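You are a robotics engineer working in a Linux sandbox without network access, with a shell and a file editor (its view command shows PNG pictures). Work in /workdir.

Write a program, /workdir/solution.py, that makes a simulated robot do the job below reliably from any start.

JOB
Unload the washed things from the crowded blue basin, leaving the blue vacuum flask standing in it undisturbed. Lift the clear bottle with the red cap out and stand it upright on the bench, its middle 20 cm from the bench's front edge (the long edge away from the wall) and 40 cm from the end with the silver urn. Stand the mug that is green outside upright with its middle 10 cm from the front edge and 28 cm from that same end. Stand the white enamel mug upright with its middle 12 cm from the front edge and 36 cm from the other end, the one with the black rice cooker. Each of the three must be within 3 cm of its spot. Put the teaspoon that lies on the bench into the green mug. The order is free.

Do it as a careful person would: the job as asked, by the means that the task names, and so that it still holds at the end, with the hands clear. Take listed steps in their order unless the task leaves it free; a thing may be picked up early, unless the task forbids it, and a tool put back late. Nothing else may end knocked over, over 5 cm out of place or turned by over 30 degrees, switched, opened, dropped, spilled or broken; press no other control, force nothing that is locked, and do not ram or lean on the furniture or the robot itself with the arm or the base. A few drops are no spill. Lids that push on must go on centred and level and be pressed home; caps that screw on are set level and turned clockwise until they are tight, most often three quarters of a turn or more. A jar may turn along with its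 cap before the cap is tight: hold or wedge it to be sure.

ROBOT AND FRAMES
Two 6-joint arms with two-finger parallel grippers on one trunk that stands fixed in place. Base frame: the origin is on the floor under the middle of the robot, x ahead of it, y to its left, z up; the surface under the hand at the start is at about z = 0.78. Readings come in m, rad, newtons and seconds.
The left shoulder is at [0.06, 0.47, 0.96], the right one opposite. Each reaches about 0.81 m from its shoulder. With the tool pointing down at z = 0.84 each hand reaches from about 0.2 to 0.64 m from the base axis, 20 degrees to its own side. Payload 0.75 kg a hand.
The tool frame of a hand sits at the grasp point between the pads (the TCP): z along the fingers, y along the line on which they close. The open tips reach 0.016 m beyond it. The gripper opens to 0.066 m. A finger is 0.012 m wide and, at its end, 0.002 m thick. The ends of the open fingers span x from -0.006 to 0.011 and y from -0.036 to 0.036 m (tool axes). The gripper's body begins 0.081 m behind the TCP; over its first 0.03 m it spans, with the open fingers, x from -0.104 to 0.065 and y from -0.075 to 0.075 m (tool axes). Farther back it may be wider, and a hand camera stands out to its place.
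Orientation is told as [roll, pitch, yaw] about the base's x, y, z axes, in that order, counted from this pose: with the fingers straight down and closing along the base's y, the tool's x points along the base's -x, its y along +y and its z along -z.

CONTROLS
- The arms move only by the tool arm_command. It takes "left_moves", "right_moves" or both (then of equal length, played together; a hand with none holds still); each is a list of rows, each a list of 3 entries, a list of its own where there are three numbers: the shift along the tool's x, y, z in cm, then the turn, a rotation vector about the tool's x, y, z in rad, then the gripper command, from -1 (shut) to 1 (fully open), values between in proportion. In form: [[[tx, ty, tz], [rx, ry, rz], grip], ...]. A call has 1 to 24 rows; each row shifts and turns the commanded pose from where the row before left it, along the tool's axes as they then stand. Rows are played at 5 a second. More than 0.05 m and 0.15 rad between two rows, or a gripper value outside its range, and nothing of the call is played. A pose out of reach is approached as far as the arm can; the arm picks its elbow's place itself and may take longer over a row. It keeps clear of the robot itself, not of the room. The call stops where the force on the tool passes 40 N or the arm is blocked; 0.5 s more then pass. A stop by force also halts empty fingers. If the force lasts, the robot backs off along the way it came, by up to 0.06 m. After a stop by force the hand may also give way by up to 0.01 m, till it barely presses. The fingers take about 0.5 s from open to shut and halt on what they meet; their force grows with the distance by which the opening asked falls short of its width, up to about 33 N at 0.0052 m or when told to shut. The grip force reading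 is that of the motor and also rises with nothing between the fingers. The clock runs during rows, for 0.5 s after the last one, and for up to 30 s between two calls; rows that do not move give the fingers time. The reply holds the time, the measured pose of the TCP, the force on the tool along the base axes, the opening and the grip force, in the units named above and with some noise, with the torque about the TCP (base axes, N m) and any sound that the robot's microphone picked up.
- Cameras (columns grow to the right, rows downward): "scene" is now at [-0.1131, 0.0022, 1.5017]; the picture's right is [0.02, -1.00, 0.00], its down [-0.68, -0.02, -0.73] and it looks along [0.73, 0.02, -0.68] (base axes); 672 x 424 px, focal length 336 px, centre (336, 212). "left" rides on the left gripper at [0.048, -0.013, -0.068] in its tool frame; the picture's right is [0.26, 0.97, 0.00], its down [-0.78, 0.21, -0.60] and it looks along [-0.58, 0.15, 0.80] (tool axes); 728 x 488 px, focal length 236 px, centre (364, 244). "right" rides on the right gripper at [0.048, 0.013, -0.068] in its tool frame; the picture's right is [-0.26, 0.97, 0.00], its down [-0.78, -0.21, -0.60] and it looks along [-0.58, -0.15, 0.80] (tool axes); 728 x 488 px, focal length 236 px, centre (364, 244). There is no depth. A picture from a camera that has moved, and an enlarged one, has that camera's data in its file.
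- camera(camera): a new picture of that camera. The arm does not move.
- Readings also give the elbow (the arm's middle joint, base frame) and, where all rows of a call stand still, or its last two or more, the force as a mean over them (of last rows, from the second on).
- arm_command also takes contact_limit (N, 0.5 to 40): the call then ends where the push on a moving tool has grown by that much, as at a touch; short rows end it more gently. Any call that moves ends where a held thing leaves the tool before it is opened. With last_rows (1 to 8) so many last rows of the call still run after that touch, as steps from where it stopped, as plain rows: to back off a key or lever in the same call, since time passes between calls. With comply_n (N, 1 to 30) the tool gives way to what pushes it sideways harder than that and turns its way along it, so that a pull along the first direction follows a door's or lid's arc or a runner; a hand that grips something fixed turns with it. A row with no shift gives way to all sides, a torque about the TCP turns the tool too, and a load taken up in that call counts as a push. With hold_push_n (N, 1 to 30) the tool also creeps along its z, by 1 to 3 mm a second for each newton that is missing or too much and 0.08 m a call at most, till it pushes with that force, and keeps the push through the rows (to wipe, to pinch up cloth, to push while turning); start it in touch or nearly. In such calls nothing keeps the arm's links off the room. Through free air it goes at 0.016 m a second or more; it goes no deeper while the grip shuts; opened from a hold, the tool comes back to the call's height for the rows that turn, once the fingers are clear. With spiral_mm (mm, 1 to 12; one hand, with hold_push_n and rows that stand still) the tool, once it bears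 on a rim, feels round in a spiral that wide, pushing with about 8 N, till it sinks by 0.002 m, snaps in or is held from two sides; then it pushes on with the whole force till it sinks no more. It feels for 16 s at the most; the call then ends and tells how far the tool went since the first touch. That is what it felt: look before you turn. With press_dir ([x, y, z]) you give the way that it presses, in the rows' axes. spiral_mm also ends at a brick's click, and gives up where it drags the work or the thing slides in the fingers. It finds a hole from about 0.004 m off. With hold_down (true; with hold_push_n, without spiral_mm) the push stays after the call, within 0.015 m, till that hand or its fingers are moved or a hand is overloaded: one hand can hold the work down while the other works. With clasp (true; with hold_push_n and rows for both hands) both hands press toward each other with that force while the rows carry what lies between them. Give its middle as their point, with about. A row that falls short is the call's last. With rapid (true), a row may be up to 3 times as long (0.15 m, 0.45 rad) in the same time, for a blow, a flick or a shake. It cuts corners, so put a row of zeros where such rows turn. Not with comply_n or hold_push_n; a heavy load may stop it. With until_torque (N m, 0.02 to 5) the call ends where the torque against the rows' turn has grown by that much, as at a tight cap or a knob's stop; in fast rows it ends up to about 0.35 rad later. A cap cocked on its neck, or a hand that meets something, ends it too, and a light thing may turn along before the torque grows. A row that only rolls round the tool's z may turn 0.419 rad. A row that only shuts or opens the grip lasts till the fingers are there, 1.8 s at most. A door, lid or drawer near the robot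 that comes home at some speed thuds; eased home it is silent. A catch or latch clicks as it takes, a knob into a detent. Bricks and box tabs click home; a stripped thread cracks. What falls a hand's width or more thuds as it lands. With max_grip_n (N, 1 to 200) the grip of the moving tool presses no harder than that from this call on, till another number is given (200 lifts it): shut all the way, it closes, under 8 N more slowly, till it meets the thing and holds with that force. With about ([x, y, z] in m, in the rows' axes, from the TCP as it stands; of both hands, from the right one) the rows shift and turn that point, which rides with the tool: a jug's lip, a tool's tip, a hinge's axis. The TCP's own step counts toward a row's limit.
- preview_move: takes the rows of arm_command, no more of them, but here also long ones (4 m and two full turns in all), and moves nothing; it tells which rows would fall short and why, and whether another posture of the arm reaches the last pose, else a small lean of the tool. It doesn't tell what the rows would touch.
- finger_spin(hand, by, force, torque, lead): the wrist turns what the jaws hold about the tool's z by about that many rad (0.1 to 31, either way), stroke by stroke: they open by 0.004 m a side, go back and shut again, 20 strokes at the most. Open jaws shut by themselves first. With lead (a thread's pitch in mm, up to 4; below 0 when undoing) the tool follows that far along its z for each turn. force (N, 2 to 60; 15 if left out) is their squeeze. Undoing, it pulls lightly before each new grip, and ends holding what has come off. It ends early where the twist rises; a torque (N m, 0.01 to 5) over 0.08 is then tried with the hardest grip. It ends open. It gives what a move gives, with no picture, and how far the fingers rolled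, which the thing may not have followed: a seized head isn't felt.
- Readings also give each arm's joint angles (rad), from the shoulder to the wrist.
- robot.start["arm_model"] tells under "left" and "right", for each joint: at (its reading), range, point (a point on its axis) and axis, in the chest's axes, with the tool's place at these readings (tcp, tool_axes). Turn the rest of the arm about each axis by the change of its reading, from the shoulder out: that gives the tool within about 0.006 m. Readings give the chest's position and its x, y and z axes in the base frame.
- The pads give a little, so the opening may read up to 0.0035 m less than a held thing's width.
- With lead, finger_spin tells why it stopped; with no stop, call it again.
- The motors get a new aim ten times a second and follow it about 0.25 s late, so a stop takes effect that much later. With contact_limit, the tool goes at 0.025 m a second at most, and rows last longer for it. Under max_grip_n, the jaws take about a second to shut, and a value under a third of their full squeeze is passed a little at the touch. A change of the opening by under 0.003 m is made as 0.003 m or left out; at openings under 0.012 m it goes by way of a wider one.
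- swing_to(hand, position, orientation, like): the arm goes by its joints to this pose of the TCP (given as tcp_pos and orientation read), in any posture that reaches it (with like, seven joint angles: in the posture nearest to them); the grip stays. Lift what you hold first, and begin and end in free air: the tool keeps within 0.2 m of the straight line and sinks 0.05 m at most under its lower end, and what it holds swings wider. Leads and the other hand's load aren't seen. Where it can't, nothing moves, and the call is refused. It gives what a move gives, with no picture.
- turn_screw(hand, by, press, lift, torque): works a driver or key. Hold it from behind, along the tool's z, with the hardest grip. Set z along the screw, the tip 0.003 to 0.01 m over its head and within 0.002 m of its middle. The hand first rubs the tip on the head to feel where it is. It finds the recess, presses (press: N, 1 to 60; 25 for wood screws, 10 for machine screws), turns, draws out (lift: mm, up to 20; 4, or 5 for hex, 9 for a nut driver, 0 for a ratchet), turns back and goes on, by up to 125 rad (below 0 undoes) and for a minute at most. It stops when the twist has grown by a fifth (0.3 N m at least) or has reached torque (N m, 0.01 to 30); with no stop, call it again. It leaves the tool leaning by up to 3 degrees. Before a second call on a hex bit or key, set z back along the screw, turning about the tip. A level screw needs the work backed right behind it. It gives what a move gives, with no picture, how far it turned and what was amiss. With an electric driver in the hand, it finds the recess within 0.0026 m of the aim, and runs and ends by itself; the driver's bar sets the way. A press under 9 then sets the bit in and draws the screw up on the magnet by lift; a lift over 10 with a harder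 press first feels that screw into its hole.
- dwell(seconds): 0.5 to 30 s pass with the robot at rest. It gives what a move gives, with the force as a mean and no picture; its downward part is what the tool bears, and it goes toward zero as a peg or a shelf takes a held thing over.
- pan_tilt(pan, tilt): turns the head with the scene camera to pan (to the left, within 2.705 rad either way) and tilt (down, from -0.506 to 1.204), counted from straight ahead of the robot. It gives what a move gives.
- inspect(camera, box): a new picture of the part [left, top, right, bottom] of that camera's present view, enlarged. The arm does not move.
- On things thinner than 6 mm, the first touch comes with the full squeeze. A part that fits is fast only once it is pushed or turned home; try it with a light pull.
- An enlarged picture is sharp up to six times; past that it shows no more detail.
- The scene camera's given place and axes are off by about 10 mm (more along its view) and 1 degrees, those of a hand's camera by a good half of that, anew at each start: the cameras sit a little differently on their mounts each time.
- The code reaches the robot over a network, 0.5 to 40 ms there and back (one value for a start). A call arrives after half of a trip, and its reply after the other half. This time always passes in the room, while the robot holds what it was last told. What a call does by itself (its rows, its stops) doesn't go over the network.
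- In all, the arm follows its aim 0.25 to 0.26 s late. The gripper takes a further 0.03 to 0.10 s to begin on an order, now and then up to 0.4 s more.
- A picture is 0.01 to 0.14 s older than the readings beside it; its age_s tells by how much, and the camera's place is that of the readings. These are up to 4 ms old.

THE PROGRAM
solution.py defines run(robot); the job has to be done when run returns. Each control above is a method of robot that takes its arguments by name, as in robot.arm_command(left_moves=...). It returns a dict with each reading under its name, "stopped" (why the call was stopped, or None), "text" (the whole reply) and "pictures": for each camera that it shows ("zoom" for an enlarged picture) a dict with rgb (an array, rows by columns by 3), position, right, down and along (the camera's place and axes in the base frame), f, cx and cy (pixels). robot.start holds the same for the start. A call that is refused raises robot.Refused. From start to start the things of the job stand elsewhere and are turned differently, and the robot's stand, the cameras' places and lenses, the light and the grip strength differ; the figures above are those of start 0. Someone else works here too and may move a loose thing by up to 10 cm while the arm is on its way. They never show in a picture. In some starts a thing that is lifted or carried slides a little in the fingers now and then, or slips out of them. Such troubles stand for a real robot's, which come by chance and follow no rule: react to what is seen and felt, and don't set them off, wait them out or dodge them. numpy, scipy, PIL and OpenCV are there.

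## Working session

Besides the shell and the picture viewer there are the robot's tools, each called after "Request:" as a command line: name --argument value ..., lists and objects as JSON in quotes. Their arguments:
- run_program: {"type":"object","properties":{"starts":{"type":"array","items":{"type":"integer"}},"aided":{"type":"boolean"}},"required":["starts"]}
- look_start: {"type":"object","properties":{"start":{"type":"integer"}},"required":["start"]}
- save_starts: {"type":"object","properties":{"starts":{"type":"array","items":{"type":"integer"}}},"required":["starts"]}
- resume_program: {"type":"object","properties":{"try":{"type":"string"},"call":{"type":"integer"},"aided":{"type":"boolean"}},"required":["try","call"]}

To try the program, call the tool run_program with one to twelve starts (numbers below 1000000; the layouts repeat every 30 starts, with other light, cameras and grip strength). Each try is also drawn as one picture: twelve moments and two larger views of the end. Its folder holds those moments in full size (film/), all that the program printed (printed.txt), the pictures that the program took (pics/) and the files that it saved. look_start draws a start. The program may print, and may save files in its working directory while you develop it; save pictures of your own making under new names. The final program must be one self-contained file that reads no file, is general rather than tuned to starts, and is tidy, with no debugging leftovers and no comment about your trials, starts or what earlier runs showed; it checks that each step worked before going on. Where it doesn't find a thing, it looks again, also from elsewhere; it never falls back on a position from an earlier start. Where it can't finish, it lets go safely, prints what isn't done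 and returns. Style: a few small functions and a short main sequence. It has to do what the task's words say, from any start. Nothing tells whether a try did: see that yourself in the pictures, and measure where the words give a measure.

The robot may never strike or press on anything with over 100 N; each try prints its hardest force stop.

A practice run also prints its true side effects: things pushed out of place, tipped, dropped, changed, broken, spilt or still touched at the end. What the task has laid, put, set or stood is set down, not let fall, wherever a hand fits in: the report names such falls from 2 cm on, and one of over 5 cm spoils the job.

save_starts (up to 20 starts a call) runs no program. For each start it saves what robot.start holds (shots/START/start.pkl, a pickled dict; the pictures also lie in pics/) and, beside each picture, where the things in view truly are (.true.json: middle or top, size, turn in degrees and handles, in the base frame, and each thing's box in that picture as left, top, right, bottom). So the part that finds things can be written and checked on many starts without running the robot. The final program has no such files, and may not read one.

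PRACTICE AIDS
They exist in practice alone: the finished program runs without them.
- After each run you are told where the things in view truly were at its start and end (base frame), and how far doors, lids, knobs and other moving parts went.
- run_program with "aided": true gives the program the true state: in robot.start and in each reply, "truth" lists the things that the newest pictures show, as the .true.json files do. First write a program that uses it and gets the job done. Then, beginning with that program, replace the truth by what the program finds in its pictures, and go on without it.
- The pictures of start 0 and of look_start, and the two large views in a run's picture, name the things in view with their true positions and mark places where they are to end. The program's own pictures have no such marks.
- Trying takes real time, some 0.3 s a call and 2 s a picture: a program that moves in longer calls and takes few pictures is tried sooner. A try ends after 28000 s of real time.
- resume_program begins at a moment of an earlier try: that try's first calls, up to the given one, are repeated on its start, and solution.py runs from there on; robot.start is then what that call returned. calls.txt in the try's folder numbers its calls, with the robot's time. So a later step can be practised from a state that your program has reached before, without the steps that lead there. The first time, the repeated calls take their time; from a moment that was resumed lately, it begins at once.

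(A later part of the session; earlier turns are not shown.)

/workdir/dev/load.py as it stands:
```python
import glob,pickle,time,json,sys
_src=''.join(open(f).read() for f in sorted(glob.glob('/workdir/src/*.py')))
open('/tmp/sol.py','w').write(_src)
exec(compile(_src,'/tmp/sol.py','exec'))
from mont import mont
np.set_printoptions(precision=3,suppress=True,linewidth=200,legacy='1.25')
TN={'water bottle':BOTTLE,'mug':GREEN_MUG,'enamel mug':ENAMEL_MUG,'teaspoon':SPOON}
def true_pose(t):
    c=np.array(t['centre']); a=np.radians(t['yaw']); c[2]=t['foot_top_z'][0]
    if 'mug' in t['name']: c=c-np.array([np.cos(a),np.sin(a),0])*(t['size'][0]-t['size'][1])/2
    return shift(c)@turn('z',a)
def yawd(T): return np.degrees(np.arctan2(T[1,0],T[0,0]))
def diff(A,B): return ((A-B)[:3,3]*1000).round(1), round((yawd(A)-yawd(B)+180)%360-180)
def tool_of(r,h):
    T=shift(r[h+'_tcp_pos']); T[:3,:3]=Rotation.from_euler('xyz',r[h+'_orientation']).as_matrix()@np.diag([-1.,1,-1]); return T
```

Request:
run_program --starts '[63,75,64,67,70,77,83,86,76,87,68,61]' --aided true

```text
start 63: the program ran to its end; ended at 522 s after 260 calls; force stops 0; side effects: none; picture: runs/017_start63/film.png
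truly, at the start (base frame, m): water bottle middle [0.465, -0.004, 0.889], turned 180.0 degrees; tea bench top [0.635, -0.05, 0.78], turned -90.0 degrees; mug middle [0.565, -0.032, 0.831], turned -90.0 degrees; enamel mug middle [0.47, -0.144, 0.824], turned 90.0 degrees; teaspoon middle [0.388, 0.135, 0.787], turned -167.0 degrees; vacuum flask middle [0.575, -0.164, 0.91], turned -180.0 degrees; flask cup middle [0.575, -0.164, 1.016], turned 180.0 degrees; basin middle [0.52, -0.089, 0.855], turned -90.0 degrees
truly, at the end (base frame, m): water bottle middle [0.544, 0.199, 0.885], turned -149.0 degrees; tea bench top [0.635, -0.05, 0.78], turned -90.0 degrees; mug middle [0.429, 0.313, 0.827], turned -41.0 degrees; enamel mug middle [0.459, -0.342, 0.82], turned -16.0 degrees; teaspoon middle [0.42, 0.348, 0.852], turned -99.0 degrees; vacuum flask middle [0.575, -0.164, 0.91], turned 180.0 degrees; urn lid middle [0.776, 0.4, 1.187], turned -90.0 degrees; urn tap lever middle [0.62, 0.4, 0.953], turned to 0.0 degrees (shut 0.0, open 60.0); flask cup middle [0.575, -0.164, 1.016], turned -180.0 degrees
truly, parts that move: urn tap lever turns from 0 (shut) to 60 (open) degrees: 0 at the start, 0 to 0 on the way, 0 at the end; urn heat dial turns from 180 (shut) to 0 (open) degrees: 180 at the start, 180 to 180 on the way, 180 at the end; rice cooker heat dial turns from 210 (shut) to 0 (open) degrees: 210 at the start, 210 to 210 on the way, 210 at the end
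the left hand does not see the teaspoon where it was

start 75: the program ran to its end; ended at 471 s after 215 calls; force stops 0; side effects: none; picture: runs/017_start75/film.png
truly, at the start (base frame, m): water bottle middle [0.415, -0.054, 0.889], turned 180.0 degrees; mug middle [0.515, -0.082, 0.831], turned -90.0 degrees; enamel mug middle [0.42, -0.194, 0.824], turned 90.0 degrees; teaspoon middle [0.346, 0.116, 0.787], turned -21.0 degrees; vacuum flask middle [0.525, -0.214, 0.91], turned -180.0 degrees; flask cup middle [0.525, -0.214, 1.016], turned 180.0 degrees; basin middle [0.47, -0.139, 0.855], turned -90.0 degrees; urn tap lever middle [0.57, 0.35, 0.953], turned to 0.0 degrees (shut 0.0, open 60.0); lid middle [0.765, -0.269, 0.887], turned -90.0 degrees
truly, at the end (base frame, m): water bottle middle [0.486, 0.147, 0.885], turned -150.0 degrees; tea bench top [0.585, -0.1, 0.78], turned -90.0 degrees; mug middle [0.378, 0.267, 0.827], turned 7.0 degrees; enamel mug middle [0.392, -0.396, 0.82], turned -13.0 degrees; teaspoon middle [0.344, 0.249, 0.852], turned 52.0 degrees; vacuum flask middle [0.525, -0.214, 0.91], turned -180.0 degrees; urn lid middle [0.726, 0.35, 1.187], turned -90.0 degrees; flask cup middle [0.525, -0.214, 1.016], turned -180.0 degrees; urn tap lever middle [0.57, 0.35, 0.953], turned to 0.0 degrees (shut 0.0, open 60.0); rice cooker lid middle [0.698, -0.55, 0.995], turned -90.0 degrees
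truly, parts that move: urn tap lever turns from 0 (shut) to 60 (open) degrees: 0 at the start, 0 to 0 on the way, 0 at the end; urn heat dial turns from 180 (shut) to 0 (open) degrees: 180 at the start, 180 to 180 on the way, 180 at the end; rice cooker heat dial turns from 210 (shut) to 0 (open) degrees: 210 at the start, 210 to 210 on the way, 210 at the end

start 64: the program ran to its end; ended at 506 s after 241 calls; force stops 0; side effects: none; picture: runs/017_start64/film.png
truly, at the start (base frame, m): water bottle middle [0.386, 0.085, 0.889], turned 180.0 degrees; tea bench top [0.585, 0.0, 0.78], turned -90.0 degrees; mug middle [0.486, 0.057, 0.831], turned -90.0 degrees; enamel mug middle [0.391, -0.055, 0.824], turned 90.0 degrees; teaspoon middle [0.327, 0.219, 0.787], turned 179.0 degrees; vacuum flask middle [0.496, -0.075, 0.91], turned -180.0 degrees; flask cup middle [0.496, -0.075, 1.016], turned 180.0 degrees; basin middle [0.441, 0.0, 0.855], turned -90.0 degrees; urn tap lever middle [0.57, 0.45, 0.953], turned to 0.0 degrees (shut 0.0, open 60.0)
truly, at the end (base frame, m): water bottle middle [0.484, 0.248, 0.885], turned -150.0 degrees; tea bench top [0.585, 0.0, 0.78], turned -90.0 degrees; mug middle [0.38, 0.361, 0.827], turned -73.0 degrees; enamel mug middle [0.412, -0.291, 0.82], turned 1.0 degrees; teaspoon middle [0.389, 0.397, 0.852], turned -122.0 degrees; vacuum flask middle [0.496, -0.075, 0.91], turned 180.0 degrees; urn lid middle [0.726, 0.45, 1.187], turned -90.0 degrees; urn tap lever middle [0.57, 0.45, 0.953], turned to 0.0 degrees (shut 0.0, open 60.0); rice cooker lid middle [0.698, -0.45, 0.995], turned -90.0 degrees
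truly, parts that move: urn tap lever turns from 0 (shut) to 60 (open) degrees: 0 at the start, 0 to 0 on the way, 0 at the end; urn heat dial turns from 180 (shut) to 0 (open) degrees: 180 at the start, 180 to 180 on the way, 180 at the end; rice cooker heat dial turns from 210 (shut) to 0 (open) degrees: 210 at the start, 210 to 210 on the way, 210 at the end
the left hand does not see the teaspoon where it was

start 67: the program ran to its end; ended at 530 s after 255 calls; force stops 0; side effects: none; picture: runs/017_start67/film.png
truly, at the start (base frame, m): water bottle middle [0.415, 0.009, 0.889], turned 180.0 degrees; tea bench top [0.585, -0.05, 0.78], turned -90.0 degrees; mug middle [0.515, -0.019, 0.831], turned -90.0 degrees; enamel mug middle [0.42, -0.131, 0.824], turned 90.0 degrees; teaspoon middle [0.475, 0.134, 0.787], turned 180.0 degrees; vacuum flask middle [0.525, -0.151, 0.91], turned 180.0 degrees; flask cup middle [0.525, -0.151, 1.016], turned 180.0 degrees; basin middle [0.47, -0.076, 0.855], turned -90.0 degrees; urn tap lever middle [0.57, 0.4, 0.953], turned to 0.0 degrees (shut 0.0, open 60.0)
truly, at the end (base frame, m): water bottle middle [0.482, 0.202, 0.885], turned -150.0 degrees; tea bench top [0.585, -0.05, 0.78], turned -90.0 degrees; mug middle [0.385, 0.307, 0.827], turned -78.0 degrees; enamel mug middle [0.4, -0.338, 0.82], turned -12.0 degrees; vacuum flask middle [0.525, -0.151, 0.91], turned 180.0 degrees; urn lid middle [0.726, 0.4, 1.187], turned -90.0 degrees; urn tap lever middle [0.57, 0.4, 0.953], turned to 0.0 degrees (shut 0.0, open 60.0); flask cup middle [0.525, -0.151, 1.016], turned 180.0 degrees; rice cooker lid middle [0.698, -0.5, 0.995], turned -90.0 degrees
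truly, parts that move: urn tap lever turns from 0 (shut) to 60 (open) degrees: 0 at the start, 0 to 0 on the way, 0 at the end; urn heat dial turns from 180 (shut) to 0 (open) degrees: 180 at the start, 180 to 180 on the way, 180 at the end; rice cooker heat dial turns from 210 (shut) to 0 (open) degrees: 210 at the start, 210 to 210 on the way, 210 at the end
the teaspoon is not in sight

start 70: the program ran to its end; ended at 542 s after 272 calls; force stops 0; side effects: none; picture: runs/017_start70/film.png
truly, at the start (base frame, m): water bottle middle [0.465, 0.047, 0.889], turned 180.0 degrees; tea bench top [0.635, 0.0, 0.78], turned -90.0 degrees; mug middle [0.565, 0.019, 0.831], turned -90.0 degrees; enamel mug middle [0.47, -0.093, 0.824], turned 90.0 degrees; teaspoon middle [0.418, 0.177, 0.787], turned -177.0 degrees; vacuum flask middle [0.575, -0.113, 0.91], turned -180.0 degrees; flask cup middle [0.575, -0.113, 1.016], turned 180.0 degrees; basin middle [0.52, -0.038, 0.855], turned -90.0 degrees; urn tap lever middle [0.62, 0.45, 0.953], turned to 0.0 degrees (shut 0.0, open 60.0)
truly, at the end (base frame, m): water bottle middle [0.53, 0.236, 0.885], turned -169.0 degrees; tea bench top [0.635, 0.0, 0.78], turned -90.0 degrees; mug middle [0.437, 0.35, 0.827], turned -57.0 degrees; enamel mug middle [0.453, -0.31, 0.82], turned -91.0 degrees; teaspoon middle [0.444, 0.382, 0.852], turned -112.0 degrees; vacuum flask middle [0.575, -0.113, 0.91], turned 180.0 degrees; urn lid middle [0.776, 0.45, 1.187], turned -90.0 degrees; urn tap lever middle [0.62, 0.45, 0.953], turned to 0.0 degrees (shut 0.0, open 60.0)
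truly, parts that move: urn tap lever turns from 0 (shut) to 60 (open) degrees: 0 at the start, 0 to 0 on the way, 0 at the end; urn heat dial turns from 180 (shut) to 0 (open) degrees: 180 at the start, 180 to 180 on the way, 180 at the end; rice cooker heat dial turns from 210 (shut) to 0 (open) degrees: 210 at the start, 210 to 210 on the way, 210 at the end
the left arm stopped in row 4 (left hand): the held thing left the tool; the commanded pose is now the measured one
the teaspoon did not get to its place

start 77: the program ran to its end; ended at 475 s after 220 calls; force stops 0; side effects: none; picture: runs/017_start77/film.png
truly, at the start (base frame, m): water bottle middle [0.465, 0.06, 0.889], turned 180.0 degrees; tea bench top [0.635, 0.0, 0.78], turned -90.0 degrees; mug middle [0.565, 0.032, 0.831], turned -90.0 degrees; enamel mug middle [0.47, -0.08, 0.824], turned 90.0 degrees; teaspoon middle [0.381, 0.242, 0.787], turned -43.0 degrees; vacuum flask middle [0.575, -0.1, 0.91], turned -180.0 degrees; flask cup middle [0.575, -0.1, 1.016], turned 180.0 degrees; basin middle [0.52, -0.025, 0.855], turned -90.0 degrees; urn tap lever middle [0.62, 0.45, 0.953], turned to 0.0 degrees (shut 0.0, open 60.0)
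truly, at the end (base frame, m): water bottle middle [0.531, 0.249, 0.885], turned -150.0 degrees; tea bench top [0.635, 0.0, 0.78], turned -90.0 degrees; mug middle [0.43, 0.384, 0.827], turned 81.0 degrees; enamel mug middle [0.453, -0.301, 0.82], turned -81.0 degrees; teaspoon middle [0.441, 0.385, 0.851], turned -114.0 degrees; vacuum flask middle [0.575, -0.1, 0.91], turned -180.0 degrees; urn lid middle [0.776, 0.45, 1.187], turned -90.0 degrees; urn tap lever middle [0.62, 0.45, 0.953], turned to 0.0 degrees (shut 0.0, open 60.0)
truly, parts that move: urn tap lever turns from 0 (shut) to 60 (open) degrees: 0 at the start, 0 to 0 on the way, 0 at the end; urn heat dial turns from 180 (shut) to 0 (open) degrees: 180 at the start, 180 to 180 on the way, 180 at the end; rice cooker heat dial turns from 210 (shut) to 0 (open) degrees: 210 at the start, 210 to 210 on the way, 210 at the end
the left hand does not see the green mug where it was

start 83: the program ran to its end; ended at 558 s after 271 calls; force stops 0; side effects: none; picture: runs/017_start83/film.png
truly, at the start (base frame, m): water bottle middle [0.465, 0.059, 0.889], turned 180.0 degrees; tea bench top [0.635, 0.0, 0.78], turned -90.0 degrees; mug middle [0.565, 0.031, 0.831], turned -90.0 degrees; enamel mug middle [0.47, -0.081, 0.824], turned 90.0 degrees; teaspoon middle [0.412, 0.246, 0.787], turned 172.0 degrees; vacuum flask middle [0.575, -0.101, 0.91], turned 180.0 degrees; flask cup middle [0.575, -0.101, 1.016], turned 180.0 degrees; basin middle [0.52, -0.026, 0.855], turned -90.0 degrees; urn tap lever middle [0.62, 0.45, 0.953], turned to 0.0 degrees (shut 0.0, open 60.0)
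truly, at the end (base frame, m): water bottle middle [0.526, 0.254, 0.885], turned -163.0 degrees; tea bench top [0.635, 0.0, 0.78], turned -90.0 degrees; mug middle [0.43, 0.363, 0.827], turned -55.0 degrees; enamel mug middle [0.438, -0.294, 0.82], turned -96.0 degrees; teaspoon middle [0.426, 0.401, 0.852], turned -119.0 degrees; vacuum flask middle [0.575, -0.101, 0.91], turned 180.0 degrees; urn lid middle [0.776, 0.45, 1.187], turned -90.0 degrees; urn tap lever middle [0.62, 0.45, 0.953], turned to 0.0 degrees (shut 0.0, open 60.0)
truly, parts that move: urn tap lever turns from 0 (shut) to 60 (open) degrees: 0 at the start, 0 to 0 on the way, 0 at the end; urn heat dial turns from 180 (shut) to 0 (open) degrees: 180 at the start, 180 to 180 on the way, 180 at the end; rice cooker heat dial turns from 210 (shut) to 0 (open) degrees: 210 at the start, 210 to 210 on the way, 210 at the end
the left hand does not see the teaspoon where it was
the left arm stopped in row 4 (left hand): the held thing left the tool; the commanded pose is now the measured one
the teaspoon did not get to its place

start 86: the program ran to its end; ended at 524 s after 258 calls; force stops 0; side effects: none; picture: runs/017_start86/film.png
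truly, at the start (base frame, m): water bottle middle [0.329, -0.015, 0.889], turned 180.0 degrees; tea bench top [0.535, -0.1, 0.78], turned -90.0 degrees; mug middle [0.429, -0.043, 0.831], turned -90.0 degrees; enamel mug middle [0.334, -0.155, 0.824], turned 90.0 degrees; teaspoon middle [0.316, 0.129, 0.787], turned 179.0 degrees; vacuum flask middle [0.439, -0.175, 0.91], turned -180.0 degrees; flask cup middle [0.439, -0.175, 1.016], turned 180.0 degrees; basin middle [0.384, -0.1, 0.855], turned -90.0 degrees; urn tap lever middle [0.52, 0.35, 0.953], turned to 0.0 degrees (shut 0.0, open 60.0); water jug middle [0.649, 0.03, 0.885], turned -90.0 degrees; urn lid middle [0.676, 0.35, 1.187], turned -90.0 degrees; urn heat dial middle [0.567, 0.41, 0.831], turned to 180.0 degrees (shut 180.0, open 0.0)
truly, at the end (base frame, m): water bottle middle [0.422, 0.163, 0.885], turned -165.0 degrees; tea bench top [0.535, -0.1, 0.78], turned -90.0 degrees; mug middle [0.323, 0.27, 0.827], turned -75.0 degrees; enamel mug middle [0.35, -0.385, 0.82], turned -15.0 degrees; teaspoon middle [0.325, 0.307, 0.851], turned -120.0 degrees; vacuum flask middle [0.439, -0.175, 0.91], turned 180.0 degrees; urn lid middle [0.676, 0.35, 1.187], turned -90.0 degrees; urn tap lever middle [0.52, 0.35, 0.953], turned to 0.0 degrees (shut 0.0, open 60.0); flask cup middle [0.439, -0.175, 1.016], turned 180.0 degrees; rice cooker lid middle [0.648, -0.55, 0.995], turned -90.0 degrees
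truly, parts that move: urn tap lever turns from 0 (shut) to 60 (open) degrees: 0 at the start, 0 to 0 on the way, 0 at the end; urn heat dial turns from 180 (shut) to 0 (open) degrees: 180 at the start, 180 to 180 on the way, 180 at the end; rice cooker heat dial turns from 210 (shut) to 0 (open) degrees: 210 at the start, 210 to 210 on the way, 210 at the end
the left hand does not hold the teaspoon
the teaspoon did not get to its place

start 76: the program ran to its end; ended at 568 s after 293 calls; force stops 0; side effects: none; picture: runs/017_start76/film.png
truly, at the start (base frame, m): water bottle middle [0.465, 0.005, 0.889], turned 180.0 degrees; tea bench top [0.635, -0.1, 0.78], turned -90.0 degrees; mug middle [0.565, -0.023, 0.831], turned -90.0 degrees; enamel mug middle [0.47, -0.135, 0.824], turned 90.0 degrees; teaspoon middle [0.349, 0.211, 0.787], turned -87.0 degrees; vacuum flask middle [0.575, -0.155, 0.91], turned -180.0 degrees; flask cup middle [0.575, -0.155, 1.016], turned 180.0 degrees; basin middle [0.52, -0.08, 0.855], turned -90.0 degrees; urn tap lever middle [0.62, 0.35, 0.953], turned to 0.0 degrees (shut 0.0, open 60.0)
truly, at the end (base frame, m): water bottle middle [0.525, 0.145, 0.885], turned -180.0 degrees; tea bench top [0.635, -0.1, 0.78], turned -90.0 degrees; mug middle [0.425, 0.266, 0.827], turned -88.0 degrees; enamel mug middle [0.445, -0.394, 0.82], turned -54.0 degrees; teaspoon middle [0.448, 0.29, 0.852], turned -180.0 degrees; vacuum flask middle [0.575, -0.155, 0.91], turned -180.0 degrees; urn lid middle [0.776, 0.35, 1.187], turned -90.0 degrees; urn tap lever middle [0.62, 0.35, 0.953], turned to 0.0 degrees (shut 0.0, open 60.0); flask cup middle [0.575, -0.155, 1.016], turned -180.0 degrees
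truly, parts that move: urn tap lever turns from 0 (shut) to 60 (open) degrees: 0 at the start, 0 to 0 on the way, 0 at the end; urn heat dial turns from 180 (shut) to 0 (open) degrees: 180 at the start, 180 to 180 on the way, 180 at the end; rice cooker heat dial turns from 210 (shut) to 0 (open) degrees: 210 at the start, 210 to 210 on the way, 210 at the end
the teaspoon did not get to its place
the left hand does not hold the teaspoon
the teaspoon did not get to its place

start 87: the program ran to its end; ended at 878 s after 379 calls; force stops 0; side effects: none; picture: runs/017_start87/film.png
truly, at the start (base frame, m): water bottle middle [0.465, -0.003, 0.889], turned 180.0 degrees; tea bench top [0.635, -0.05, 0.78], turned -90.0 degrees; mug middle [0.565, -0.031, 0.831], turned -90.0 degrees; enamel mug middle [0.47, -0.143, 0.824], turned 90.0 degrees; teaspoon middle [0.39, 0.189, 0.787], turned 43.0 degrees; vacuum flask middle [0.575, -0.163, 0.91], turned 180.0 degrees; flask cup middle [0.575, -0.163, 1.016], turned 180.0 degrees; basin middle [0.52, -0.088, 0.855], turned -90.0 degrees
truly, at the end (base frame, m): water bottle middle [0.535, 0.192, 0.885], turned -165.0 degrees; tea bench top [0.635, -0.05, 0.78], turned -90.0 degrees; mug middle [0.428, 0.316, 0.827], turned -3.0 degrees; enamel mug middle [0.458, -0.338, 0.82], turned -8.0 degrees; vacuum flask middle [0.575, -0.163, 0.91], turned 180.0 degrees; urn tap lever middle [0.62, 0.4, 0.953], turned to 0.0 degrees (shut 0.0, open 60.0); urn lid middle [0.776, 0.4, 1.187], turned -90.0 degrees; flask cup middle [0.575, -0.163, 1.016], turned -180.0 degrees
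truly, parts that move: urn tap lever turns from 0 (shut) to 60 (open) degrees: 0 at the start, 0 to 0 on the way, 0 at the end; urn heat dial turns from 180 (shut) to 0 (open) degrees: 180 at the start, 180 to 180 on the way, 180 at the end; rice cooker heat dial turns from 210 (shut) to 0 (open) degrees: 210 at the start, 210 to 210 on the way, 210 at the end
the left hand does not see the teaspoon where it was
the teaspoon is not in sight
the teaspoon is not in sight
the teaspoon is not in sight
the teaspoon is not in sight
the teaspoon is not in sight
the teaspoon is not in sight
the teaspoon is not in sight
the teaspoon is not in sight
the teaspoon is not in sight
the teaspoon is not in sight
the teaspoon is not in sight
the teaspoon is not in sight
the teaspoon is not in sight
the teaspoon is not in sight
the teaspoon is not in sight
Not done: teaspoon

start 68: the program ran to its end; ended at 509 s after 254 calls; force stops 0; side effects: none; picture: runs/017_start68/film.png
truly, at the start (base frame, m): water bottle middle [0.465, 0.064, 0.889], turned 180.0 degrees; tea bench top [0.635, -0.05, 0.78], turned -90.0 degrees; mug middle [0.565, 0.036, 0.831], turned -90.0 degrees; enamel mug middle [0.47, -0.076, 0.824], turned 90.0 degrees; teaspoon middle [0.354, 0.287, 0.787], turned -99.0 degrees; vacuum flask middle [0.575, -0.096, 0.91], turned 180.0 degrees; flask cup middle [0.575, -0.096, 1.016], turned 180.0 degrees; basin middle [0.52, -0.021, 0.855], turned -90.0 degrees; urn tap lever middle [0.62, 0.4, 0.953], turned to 0.0 degrees (shut 0.0, open 60.0)
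truly, at the end (base frame, m): water bottle middle [0.53, 0.205, 0.885], turned -180.0 degrees; tea bench top [0.635, -0.05, 0.78], turned -90.0 degrees; mug middle [0.425, 0.311, 0.827], turned -73.0 degrees; enamel mug middle [0.451, -0.328, 0.82], turned 66.0 degrees; teaspoon middle [0.422, 0.307, 0.851], turned 87.0 degrees; vacuum flask middle [0.575, -0.096, 0.91], turned 180.0 degrees; urn lid middle [0.776, 0.4, 1.187], turned -90.0 degrees; urn tap lever middle [0.62, 0.4, 0.953], turned to 0.0 degrees (shut 0.0, open 60.0)
truly, parts that move: urn tap lever turns from 0 (shut) to 60 (open) degrees: 0 at the start, 0 to 0 on the way, 0 at the end; urn heat dial turns from 180 (shut) to 0 (open) degrees: 180 at the start, 180 to 180 on the way, 180 at the end; rice cooker heat dial turns from 210 (shut) to 0 (open) degrees: 210 at the start, 210 to 210 on the way, 210 at the end
the left hand does not hold the teaspoon
the teaspoon did not get to its place

start 61: the program ran to its end; ended at 655 s after 320 calls; force stops 0; side effects: none; picture: runs/017_start61/film.png
truly, at the start (base frame, m): water bottle middle [0.339, 0.035, 0.889], turned 180.0 degrees; tea bench top [0.535, -0.05, 0.78], turned -90.0 degrees; mug middle [0.439, 0.007, 0.831], turned -90.0 degrees; enamel mug middle [0.344, -0.105, 0.824], turned 90.0 degrees; teaspoon middle [0.291, 0.172, 0.787], turned -11.0 degrees; vacuum flask middle [0.449, -0.125, 0.91], turned 180.0 degrees; flask cup middle [0.449, -0.125, 1.016], turned 180.0 degrees; basin middle [0.394, -0.05, 0.855], turned -90.0 degrees; urn tap lever middle [0.52, 0.4, 0.953], turned to 0.0 degrees (shut 0.0, open 60.0); water jug middle [0.659, 0.08, 0.885], turned -90.0 degrees;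 urn lid middle [0.676, 0.4, 1.187], turned -90.0 degrees
truly, at the end (base frame, m): water bottle middle [0.428, 0.191, 0.885], turned -147.0 degrees; tea bench top [0.535, -0.05, 0.78], turned -90.0 degrees; mug middle [0.329, 0.324, 0.827], turned 79.0 degrees; enamel mug middle [0.353, -0.355, 0.82], turned -67.0 degrees; teaspoon middle [0.344, 0.32, 0.852], turned -135.0 degrees; vacuum flask middle [0.449, -0.125, 0.91], turned 180.0 degrees; urn lid middle [0.676, 0.4, 1.187], turned -90.0 degrees; urn tap lever middle [0.52, 0.4, 0.953], turned to 0.0 degrees (shut 0.0, open 60.0); rice cooker lid middle [0.648, -0.5, 0.995], turned -90.0 degrees; flask cup middle [0.449, -0.125, 1.016], turned 180.0 degrees
truly, parts that move: urn tap lever turns from 0 (shut) to 60 (open) degrees: 0 at the start, 0 to 0 on the way, 0 at the end; urn heat dial turns from 180 (shut) to 0 (open) degrees: 180 at the start, 180 to 180 on the way, 180 at the end; rice cooker heat dial turns from 210 (shut) to 0 (open) degrees: 210 at the start, 210 to 210 on the way, 210 at the end
the left arm stopped in row 9 (left hand): the held thing left the tool; the commanded pose is now the measured one
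the teaspoon did not get to its place
the left hand does not hold the teaspoon
the teaspoon did not get to its place
the left hand does not see the teaspoon where it was
the left hand does not see the teaspoon where it was
the left hand does not see the teaspoon where it was
```

```bash
cd /workdir
cat > dev/dg.sh <<'E'
#!/bin/sh
# digest of a log
for r in "$@"; do echo "== $r"; grep -vE " find | go | route |CAL| touch |grip 0\.|CLOSE bottle" /workdir/runs/$r/log.txt | sed 's/ cpu.*//; s/teaspoon/sp/; s/ mug//' | cut -c1-${W:-150}; done
E
chmod +x dev/dg.sh; dev/dg.sh 017_start67 | tail -14; grep "find teaspoon" runs/017_start67/log.txt | tail -8;  dev/dg.sh 017_start87 | sed -n '20,26p'; grep "find teaspoon" runs/017_start87/log.txt | sed -n '16,28p'
```

```text
#193 v50 CLOSE enamel 0.86 [0.147 -0.093 0.007] 88 true [0.145 -0.097 0.004] 90.0 0
#195 grip 0 0.0043 [7.3 7.2 8.3]
#207 steps ['84.3/5' '82.3/5' '79.7/5' '78.4/5' '76.9/6' '76.6/9']
#207 PUT enamel
#215 MOVE sp left cost 0.021 grip [-0.042 0. 0.017] z[0.12 0. -0.99] y[0. 1. 0.] place [0.106 0.357 0.08] 85
#218 v54 CLOSE sp 0.82 [0.095 0.534 0.] -3 true [0.093 0.533 -0.004] -4.0 18
#220 v55 CLOSE sp 0.61 [0.095 0.534 0.] -3 true [0.093 0.533 -0.004] -4.0 18
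#227 steps ['22.2/8' '20.3/7' '18.2/7' '16.1/7' '15.7/14' '15.4/21']
#231 grip 0 0.0068 [10.4 2.5 -1.4]
#236 PUT sp
#244 stands_in 0.6838281
the sp is not in sight
#255 stands_in 0.7073047
#255 END
#184 v48 find teaspoon 0.5 [0.181 -0.456 0.] 172 true [0.093 0.533 -0.004] -4.0 18
#215 v51 find teaspoon 0.84 [0.095 0.533 0.] -3 true [0.093 0.533 -0.004] -4.0 18
#215 v53 find teaspoon 0.51 [0.181 -0.456 0.] 172 true [0.093 0.533 -0.004] -4.0 18
#244 v57 find teaspoon 0.45 [0.385 0.358 0.] -45 true [0.108 0.352 0.002] 88.0 70
#244 v59 find teaspoon 0.5 [0.178 -0.456 0.] 174 true [0.108 0.352 0.002] 88.0 70
#246 v60 find teaspoon 0.53 [0.153 0.122 0.] 18 true [0.108 0.352 0.002] 88.0 70
#248 v61 find teaspoon 0.49 [0.084 0.063 0.] 61 true [0.108 0.352 0.002] 88.0 70
#250 v62 find teaspoon 0.46 [0.212 -0.175 0.] -2 true [0.108 0.352 0.002] 88.0 70
the left hand does not see the sp where it was
#177 MOVE sp left cost 0.032 grip [-0.042 0. 0.017] z[0.12 0. -0.99] y[0. 1. 0.] place [0.078 0.351 0.08] 60
#180 v53 CLOSE sp 0.63 [0.066 0.239 0.] 44 true [0.065 0.239 0.] 43.0 0
#182 v54 CLOSE sp 0.49 [0.068 0.237 0.] 41 true [0.065 0.239 0.] 43.0 0
#189 steps ['24.3/6' '21.6/5' '19.5/6' '17.1/8' '17.1/9' '17.2/12']
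#193 grip 0 0.0082 [8.1 -9.2 0.6]
#198 PUT sp
#168 v46 find teaspoon 1.0 [0.066 0.239 0.] 42 true [0.065 0.239 0.] 43.0 0
#168 v47 find teaspoon 0.44 [0.02 0.198 0.] -138 true [0.065 0.239 0.] 43.0 0
#168 v48 find teaspoon 0.5 [0.174 -0.457 0.] 176 true [0.065 0.239 0.] 43.0 0
#177 v50 find teaspoon 1.0 [0.066 0.239 0.] 42 true [0.065 0.239 0.] 43.0 0
#177 v51 find teaspoon 0.44 [0.02 0.198 0.] -138 true [0.065 0.239 0.] 43.0 0
#177 v52 find teaspoon 0.5 [0.175 -0.456 0.] 176 true [0.065 0.239 0.] 43.0 0
#206 v56 find teaspoon 0.42 [0.401 0.543 0.] -146 true [0.071 0.348 0.004] 63.0 69
#206 v57 find teaspoon 0.4 [0.153 0.12 0.] -152 true [0.071 0.348 0.004] 63.0 69
#206 v58 find teaspoon 0.51 [0.182 -0.456 0.] 172 true [0.071 0.348 0.004] 63.0 69
#208 v59 find teaspoon 0.56 [0.201 0.111 0.] 0 true [0.071 0.348 0.004] 63.0 69
#210 v60 find teaspoon 0.52 [0.309 -0.163 0.] -54 true [0.071 0.348 0.004] 63.0 69
#212 v61 find teaspoon 0.48 [0.172 -0.424 0.] -2 true [0.071 0.348 0.004] 63.0 69
#217 v62 find teaspoon 0.39 [0.35 0.464 0.] 78 true [0.071 0.348 0.004] 63.0 69
```

View /workdir/runs/017_start87/film.png

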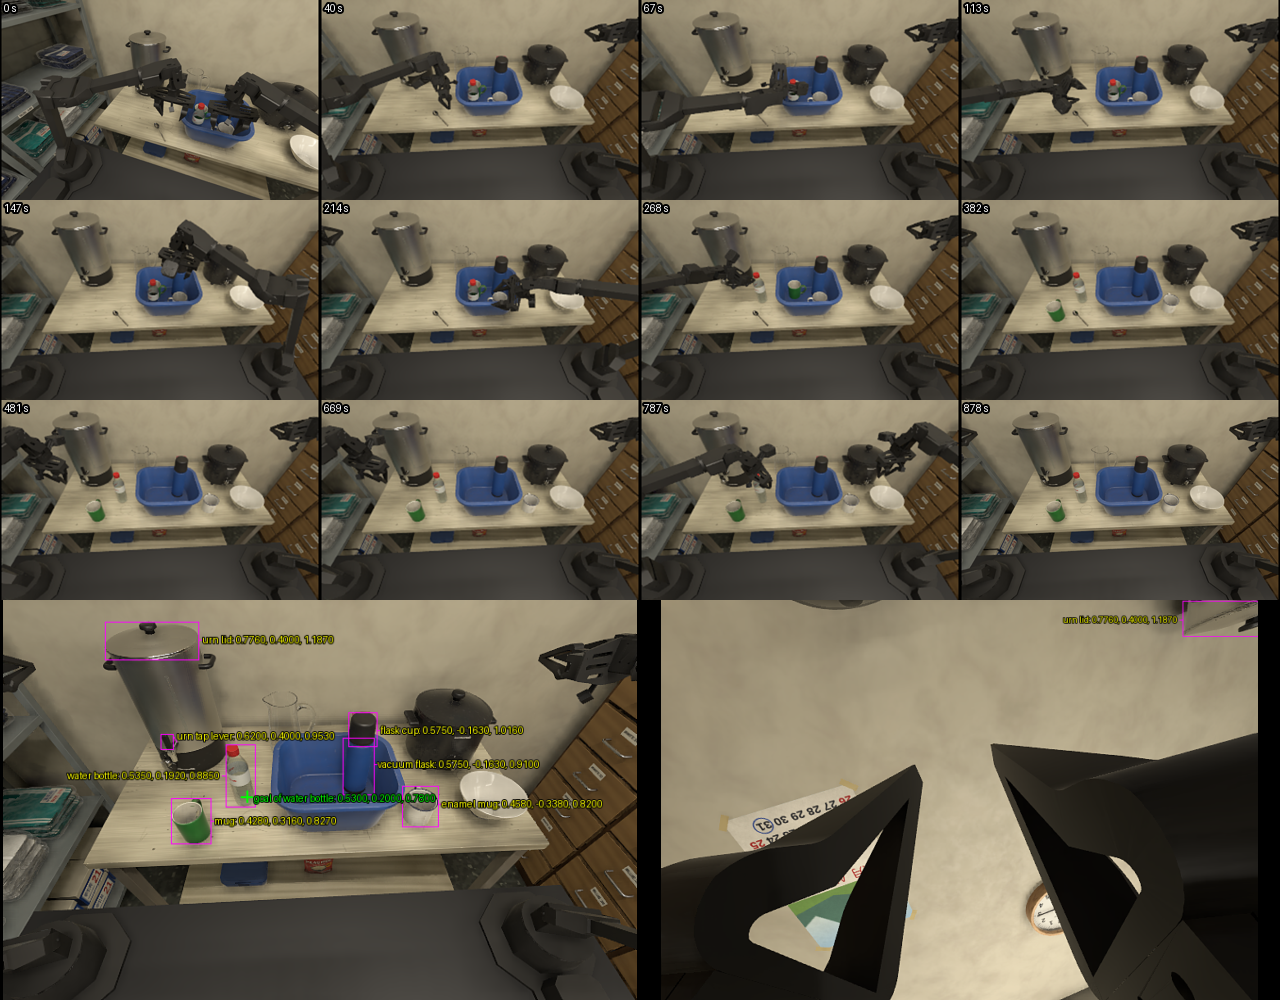

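```bash
cd /workdir; grep -h stands_in runs/017_start*/log.txt | awk '{printf "%.2f ", $3}'; cat dev/crop.py dev/t_in.py dev/views.py
```

```text
1.00 0.96 1.00 0.68 0.71 0.70 1.00 0.81 0.97 0.95 0.87 1.00 0.28 0.30 0.25 0.25 0.25 0.25 0.30 0.28 0.33 0.29 0.25 0.25 0.31 0.25 0.28 0.28 from views import *
ims=[]; name=sys.argv[1].replace('_',' '); cols=int(sys.argv[2])
for a in sys.argv[3:]:
    if 'start' in a: V=views(a); run=a; continue
    if not a.lstrip('-').isdigit(): name=a.replace('_',' '); continue
    e=V[int(a)]; v=view(e); P=v.project(truth(e,name)[:3,3]+grid((-.08,.08),(-.08,.08),(0,.15))); c=P.mean(0); h=np.ptp(P,axis=0).max()/2
    k=150/h; im=cv2.warpAffine(pic(e)['rgb'][...,::-1],np.array([[k,0,150-k*c[0]],[0,k,150-k*c[1]]]),(300,300),flags=cv2.INTER_CUBIC)
    cv2.putText(im,f'{run[9:]} v{a}',(5,20),0,0.6,(0,255,255),2); ims.append(im)
mont(ims,'/tmp/m.png',cols,1)
from views import *
for run in sys.argv[1:]:
    run=run.rstrip('/').split('/')[-1]; out=[]; seen=set()
    for i,e in enumerate(views(run)):
        T=e[4]
        if e[1]['f']<500 or 'mug' not in T or 'teaspoon' not in T: continue
        g=truth(e,'mug'); key=(tuple(T['mug']['centre']),tuple(T['teaspoon']['centre']))
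        if g[1,3]<.25 or key in seen or T['teaspoon']['foot_top_z'][0]>.8: continue
        v=view(e); sc,P=GREEN_MUG.find(v,g[:3,3],.05)
        if sc<.5: continue
        seen.add(key); out.append(('IN' if T['teaspoon']['tilt']>50 else '')+'%.2f'%SPOON.stands_in(v,P))
    print(run,*out)
from load import *
def views(run):
    return pickle.load(open(f'/workdir/runs/{run}/views.pkl','rb'))
def pic(e): return {**e[1],'rgb':cv2.imdecode(e[1]['rgb'],1)}
def view(e): return View(pic(e),e[2],e[3])
def truth(e,name):
    T=e[4]; l=T['urn tap lever']['centre']; return shift(-np.array([l[0]-0.295,l[1]-0.45,0.78]))@true_pose(T[name])
```

```bash
cd /workdir/dev && python t_in.py ../runs/017_* ; for s in 68 75 83 76; do grep -B3 stands_in ../runs/017_start$s/log.txt | grep "find green" | tail -1 | cut -c1-30; done
```

```text
017_start61 0.25 0.25 0.25 0.25 0.25 IN1.00
017_start63 0.28 IN0.96
017_start64 0.26 IN1.00
017_start67 0.25 IN0.68
017_start68 0.22 0.24 IN0.70
017_start70 0.23 IN1.00
017_start75 0.31 IN0.82
017_start76 0.33 IN0.98
017_start77 0.39 IN0.95
017_start83 0.23 0.23 IN0.87
017_start86 0.27 0.27 IN1.00
017_start87 0.25 IN0.28
#254 v62 find green mug 0.97 [
#215 v52 find green mug 0.92 [
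#271 v67 find green mug 0.94 [
#293 v67 find green mug 0.94 [
```

```bash
cd /workdir/dev && python crop.py mug 4 017_start87 56 59 60 017_start67 57 60 017_start68 62 017_start75 52 017_start83 67
```

```text
(no output)
```

View /tmp/m.png

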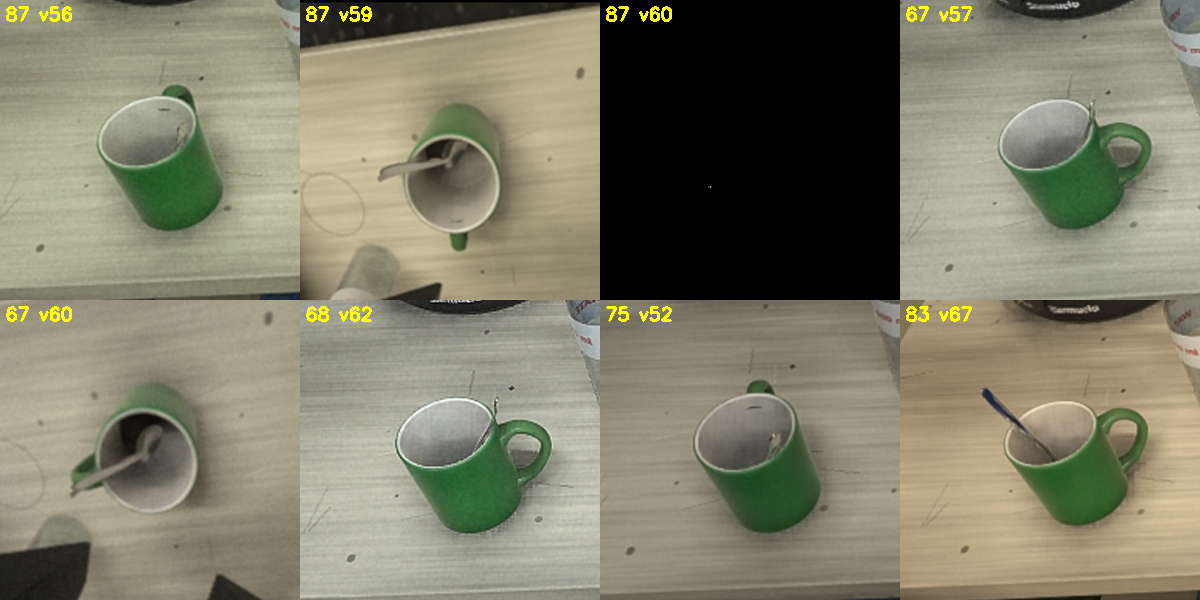

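```bash
cd /workdir && for s in 86 68 76 61; do W=140 dev/dg.sh 017_start$s | awk '/^==/{print} /MOVE/{f=($3=="sp")} f{print}' | grep -v "did not get" | sed "s/'//g; s/ left//" ; done
```

```text
== 017_start86
#87 MOVE sp cost 0.061 grip [0.008 -0.003 0.016] z[0. 0.36 -0.93] y[0. -0.93 -0.36] place [0.085 0.53 0.] -135
#92 v33 CLOSE sp 0.92 [0.09 0.222 0.] 178 true [0.091 0.229 0.] 179.0 0
#94 v34 CLOSE sp 0.78 [0.09 0.221 0.] 178 true [0.091 0.229 0.] 179.0 0
#99 steps [23.4/6 21.3/6 21.2/9 21.3/17]
#103 grip 0 0.004 [9.4 -8.3 0.9]
#112 steps [28.6/6 27.1/6 24.8/6 21.9/5 21.4/11 21.3/15]
#112 PUT sp
#206 MOVE sp cost 0.026 grip [-0.042 0. 0.017] z[0.12 0. -0.99] y[0. 1. 0.] place [0.105 0.397 0.08] -121
#210 v54 CLOSE sp 0.76 [0.089 0.534 0.] -138 true [0.082 0.542 -0.004] -137.0 18
#212 v55 CLOSE sp 0.5 [0.089 0.533 0.] -138 true [0.082 0.542 -0.004] -137.0 18
#218 steps [22.0/8 20.7/7 19.1/8 18.0/9 17.9/13]
#222 grip 0 0.0 [-0.1 -0.1 -5.6]
the hand does not hold the sp
#230 MOVE sp cost 0.030 grip [-0.042 0. 0.017] z[0.12 0. -0.99] y[0. 1. 0.] place [0.105 0.397 0.08] -121
#233 v59 CLOSE sp 0.68 [0.076 0.544 0.] -132 true [0.068 0.553 -0.004] -132.0 18
#235 v60 CLOSE sp 0.51 [0.076 0.545 0.] -134 true [0.068 0.553 -0.004] -132.0 18
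#241 steps [23.2/7 20.9/8 19.2/8 17.8/14 17.6/22]
#245 grip 0 0.0079 [-0.1 -1.3 -3.8]
#250 PUT sp
#258 stands_in 1.0
#258 END
== 017_start68
#85 MOVE sp cost 0.039 grip [-0.012 0. 0.017] z[0. 0. -1.] y[0. 1. 0.] place [0.085 0.53 0.] 0
#89 v33 CLOSE sp 0.77 [0.032 0.337 0.] -98 true [0.029 0.337 0.] -99.0 0
#91 v34 CLOSE sp 0.66 [0.031 0.337 0.] -99 true [0.029 0.337 0.] -99.0 0
#97 steps [21.7/6 20.0/6 18.4/6 17.0/7 17.0/14]
#101 grip 0 0.006 [3.5 -3.0 -3.3]
#111 steps [28.2/5 26.6/6 24.1/7 22.4/6 20.1/6 18.1/7 18.2/13]
#111 PUT sp
#205 MOVE sp cost 0.022 grip [-0.042 0. 0.017] z[0.12 0. -0.99] y[0. 1. 0.] place [0.097 0.363 0.08] 89
#208 v54 CLOSE sp 0.75 [0.086 0.534 0.] 2 true [0.086 0.532 0.] 0.0 0
#210 v55 CLOSE sp 0.56 [0.086 0.534 0.] 2 true [0.086 0.532 0.] 0.0 0
#216 steps [21.9/6 21.2/6 18.6/5 17.4/8 17.3/17]
#220 grip 0 0.0 [-0.3 1.4 -6.7]
the hand does not hold the sp
#227 MOVE sp cost 0.025 grip [-0.042 0. 0.017] z[0.12 0. -0.99] y[0. 1. 0.] place [0.097 0.363 0.08] 89
#229 v59 CLOSE sp 0.79 [0.089 0.534 0.] 2 true [0.087 0.531 -0.001] 0.0 5
#231 v60 CLOSE sp 0.56 [0.089 0.532 0.] 0 true [0.087 0.531 -0.001] 0.0 5
#237 steps [23.6/7 21.4/8 19.0/6 17.3/9 17.1/17]
#241 grip 0 0.008 [5.4 0.3 -2.0]
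#246 PUT sp
#254 stands_in 0.7041797
#254 END
== 017_start76
#84 MOVE sp cost 0.041 grip [0.008 -0. 0.017] z[0. 0. -1.] y[0. -1. 0.] place [0.085 0.53 0.] -45
#88 v33 CLOSE sp 0.57 [0.027 0.309 0.] -84 true [0.024 0.311 0.] -87.0 0
#90 v34 CLOSE sp 0.45 [0.02 0.307 0.] -77 true [0.024 0.311 0.] -87.0 0
#97 steps [23.3/6 20.9/6 18.6/7 16.6/6 16.1/9 16.1/13]
#101 grip 0 0.0032 [3.6 -1.6 -0.2]
#110 MOVE sp cost 0.037 grip [0.012 0. 0.017] z[0. 0. -1.] y[0. 1. 0.] place [0.085 0.53 0.] 0
#112 v38 CLOSE sp 0.74 [0.044 0.336 0.] -54 true [0.044 0.335 -0.003] -58.0 13
#114 v39 CLOSE sp 0.58 [0.043 0.336 0.] -56 true [0.044 0.335 -0.003] -58.0 13
#121 steps [22.9/7 20.9/5 18.7/5 17.4/5 16.0/9 16.0/15]
#125 grip 0 0.0 [11.9 -9.0 0.0]
the hand does not hold the sp
#132 MOVE sp cost 0.040 grip [-0.017 -0. 0.017] z[-0.12 0. -0.99] y[0. -1. -0.] place [0.085 0.53 0.] -45
#135 v43 CLOSE sp 0.67 [0.037 0.332 0.] -74 true [0.036 0.333 -0.003] -75.0 13
#137 v44 CLOSE sp 0.58 [0.038 0.332 0.] -75 true [0.036 0.333 -0.003] -75.0 13
#144 steps [23.2/6 21.1/6 19.0/6 17.1/6 16.9/10 16.8/15]
#148 grip 0 0.0057 [-1.5 0.8 -1.3]
#159 steps [26.7/5 24.8/6 22.6/6 20.8/7 18.6/7 17.0/9 16.9/15]
#159 PUT sp
#262 MOVE sp cost 0.022 grip [-0.047 -0. 0.017] z[0.12 0. -0.99] y[0. -1. 0.] place [0.118 0.392 0.08] -152
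#266 v64 CLOSE sp 0.85 [0.088 0.53 0.] -45 true [0.087 0.53 -0.003] -48.0 13
#269 v65 CLOSE sp 0.95 [0.089 0.531 0.] -44 true [0.087 0.53 -0.003] -48.0 13
#276 steps [23.6/8 21.5/8 18.9/7 17.5/7 16.3/7 16.1/16]
#280 grip 0 0.0072 [-1.7 -0.6 -4.3]
#285 PUT sp
#293 stands_in 0.9727344
#293 END
== 017_start61
#168 MOVE sp cost 0.029 grip [-0.048 -0. 0.016] z[0.24 0. -0.97] y[0. -1. 0.] place [0.101 0.356 0.082] 106
#172 v49 CLOSE sp 0.61 [0.068 0.228 0.] -12 true [0.066 0.222 0.] -11.0 0
#175 v50 CLOSE sp 0.73 [0.069 0.228 0.] -12 true [0.066 0.222 0.] -11.0 0
#181 steps [22.1/6 20.5/6 18.9/7 17.2/6 16.9/13]
#185 grip 0 0.007 [-0.4 -0.8 -2.6]
 #187 arm_command [stopped in row 9 hand: the held thing left the tool; the commanded pose is now the measured one] [1.044 -0.031 0.0
the arm stopped in row 9 left hand: the held thing left the tool; the commanded pose is now the measured one
#195 MOVE sp cost 0.077 grip [-0.028 0. 0.017] z[0. 0. -1.] y[0. 1. 0.] place [0.091 0.346 0.08] 61
#199 v54 CLOSE sp 0.5 [0.024 0.253 0.] -4 true [0.022 0.246 -0.01] -8.0 8
#201 v55 CLOSE sp 0.4 [0.024 0.252 0.] -7 true [0.022 0.246 -0.01] -8.0 8
#207 steps [22.8/6 20.6/6 18.5/6 16.8/8 16.7/15]
#211 grip 0 0.0 [0.7 -3.3 -5.0]
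the hand does not hold the sp
#219 MOVE sp cost 0.075 grip [-0.032 -0. 0.017] z[0. 0. -1.] y[0. -1. 0.] place [0.097 0.356 0.082] 61
#223 v59 CLOSE sp 0.58 [0.023 0.248 0.] -2 true [0.021 0.242 -0.009] -1.0 5
#225 v60 CLOSE sp 0.37 [0.014 0.245 0.] -2 true [0.021 0.242 -0.009] -1.0 5
the hand does not see the sp where it was
#231 MOVE sp cost 0.088 grip [-0.028 0. 0.017] z[0. 0. -1.] y[0. 1. 0.] place [0.091 0.346 0.08] 61
#235 v64 CLOSE sp 0.51 [0.023 0.249 0.] 2 true [0.021 0.242 -0.009] -1.0 5
#237 v65 CLOSE sp 0.39 [0.023 0.248 0.] 2 true [0.021 0.242 -0.009] -1.0 5
the hand does not see the sp where it was
#243 MOVE sp cost 0.075 grip [0.006 0.001 0.016] z[0.24 -0.12 -0.96] y[0. -0.99 0.12] place [0.085 0.53 0.] -135
#247 v69 CLOSE sp 0.61 [0.023 0.248 0.] 2 true [0.021 0.242 -0.009] -1.0 5
#249 v70 CLOSE sp 0.48 [0.023 0.25 0.] -2 true [0.021 0.242 -0.009] -1.0 5
#254 steps [21.5/7 19.9/8 19.2/11 19.0/17]
#258 grip 0 0.0043 [3.1 -8.2 -2.7]
#268 steps [26.5/7 24.6/8 23.0/8 21.1/12 21.1/15]
#268 PUT sp
#276 MOVE sp cost 0.044 grip [-0.045 0. 0.017] z[0.36 0. -0.93] y[0. 1. 0.] place [0.104 0.366 0.082] -134
#280 v74 CLOSE sp 0.57 [0.087 0.53 0.] -135 true [0.094 0.524 0.] -135.0 0
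#282 v75 CLOSE sp 0.39 [0.071 0.545 0.] -145 true [0.159 0.528 -0.003] -141.0 13
the hand does not see the sp where it was
#288 MOVE sp cost 0.059 grip [-0.046 -0. 0.017] z[0. 0. -1.] y[0. -1. 0.] place [0.112 0.374 0.08] -134
#292 v79 CLOSE sp 1.31 [0.189 0.538 0.] -150 true [0.197 0.531 -0.001] -149.0 5
#295 v80 CLOSE sp 0.97 [0.19 0.538 0.] -148 true [0.197 0.531 -0.001] -149.0 5
#302 steps [22.7/6 20.8/6 19.2/6 17.4/5 17.1/8 17.0/13]
#306 grip 0 0.0073 [0.8 0.4 0.5]
#312 PUT sp
#320 stands_in 1.0
#320 END
```

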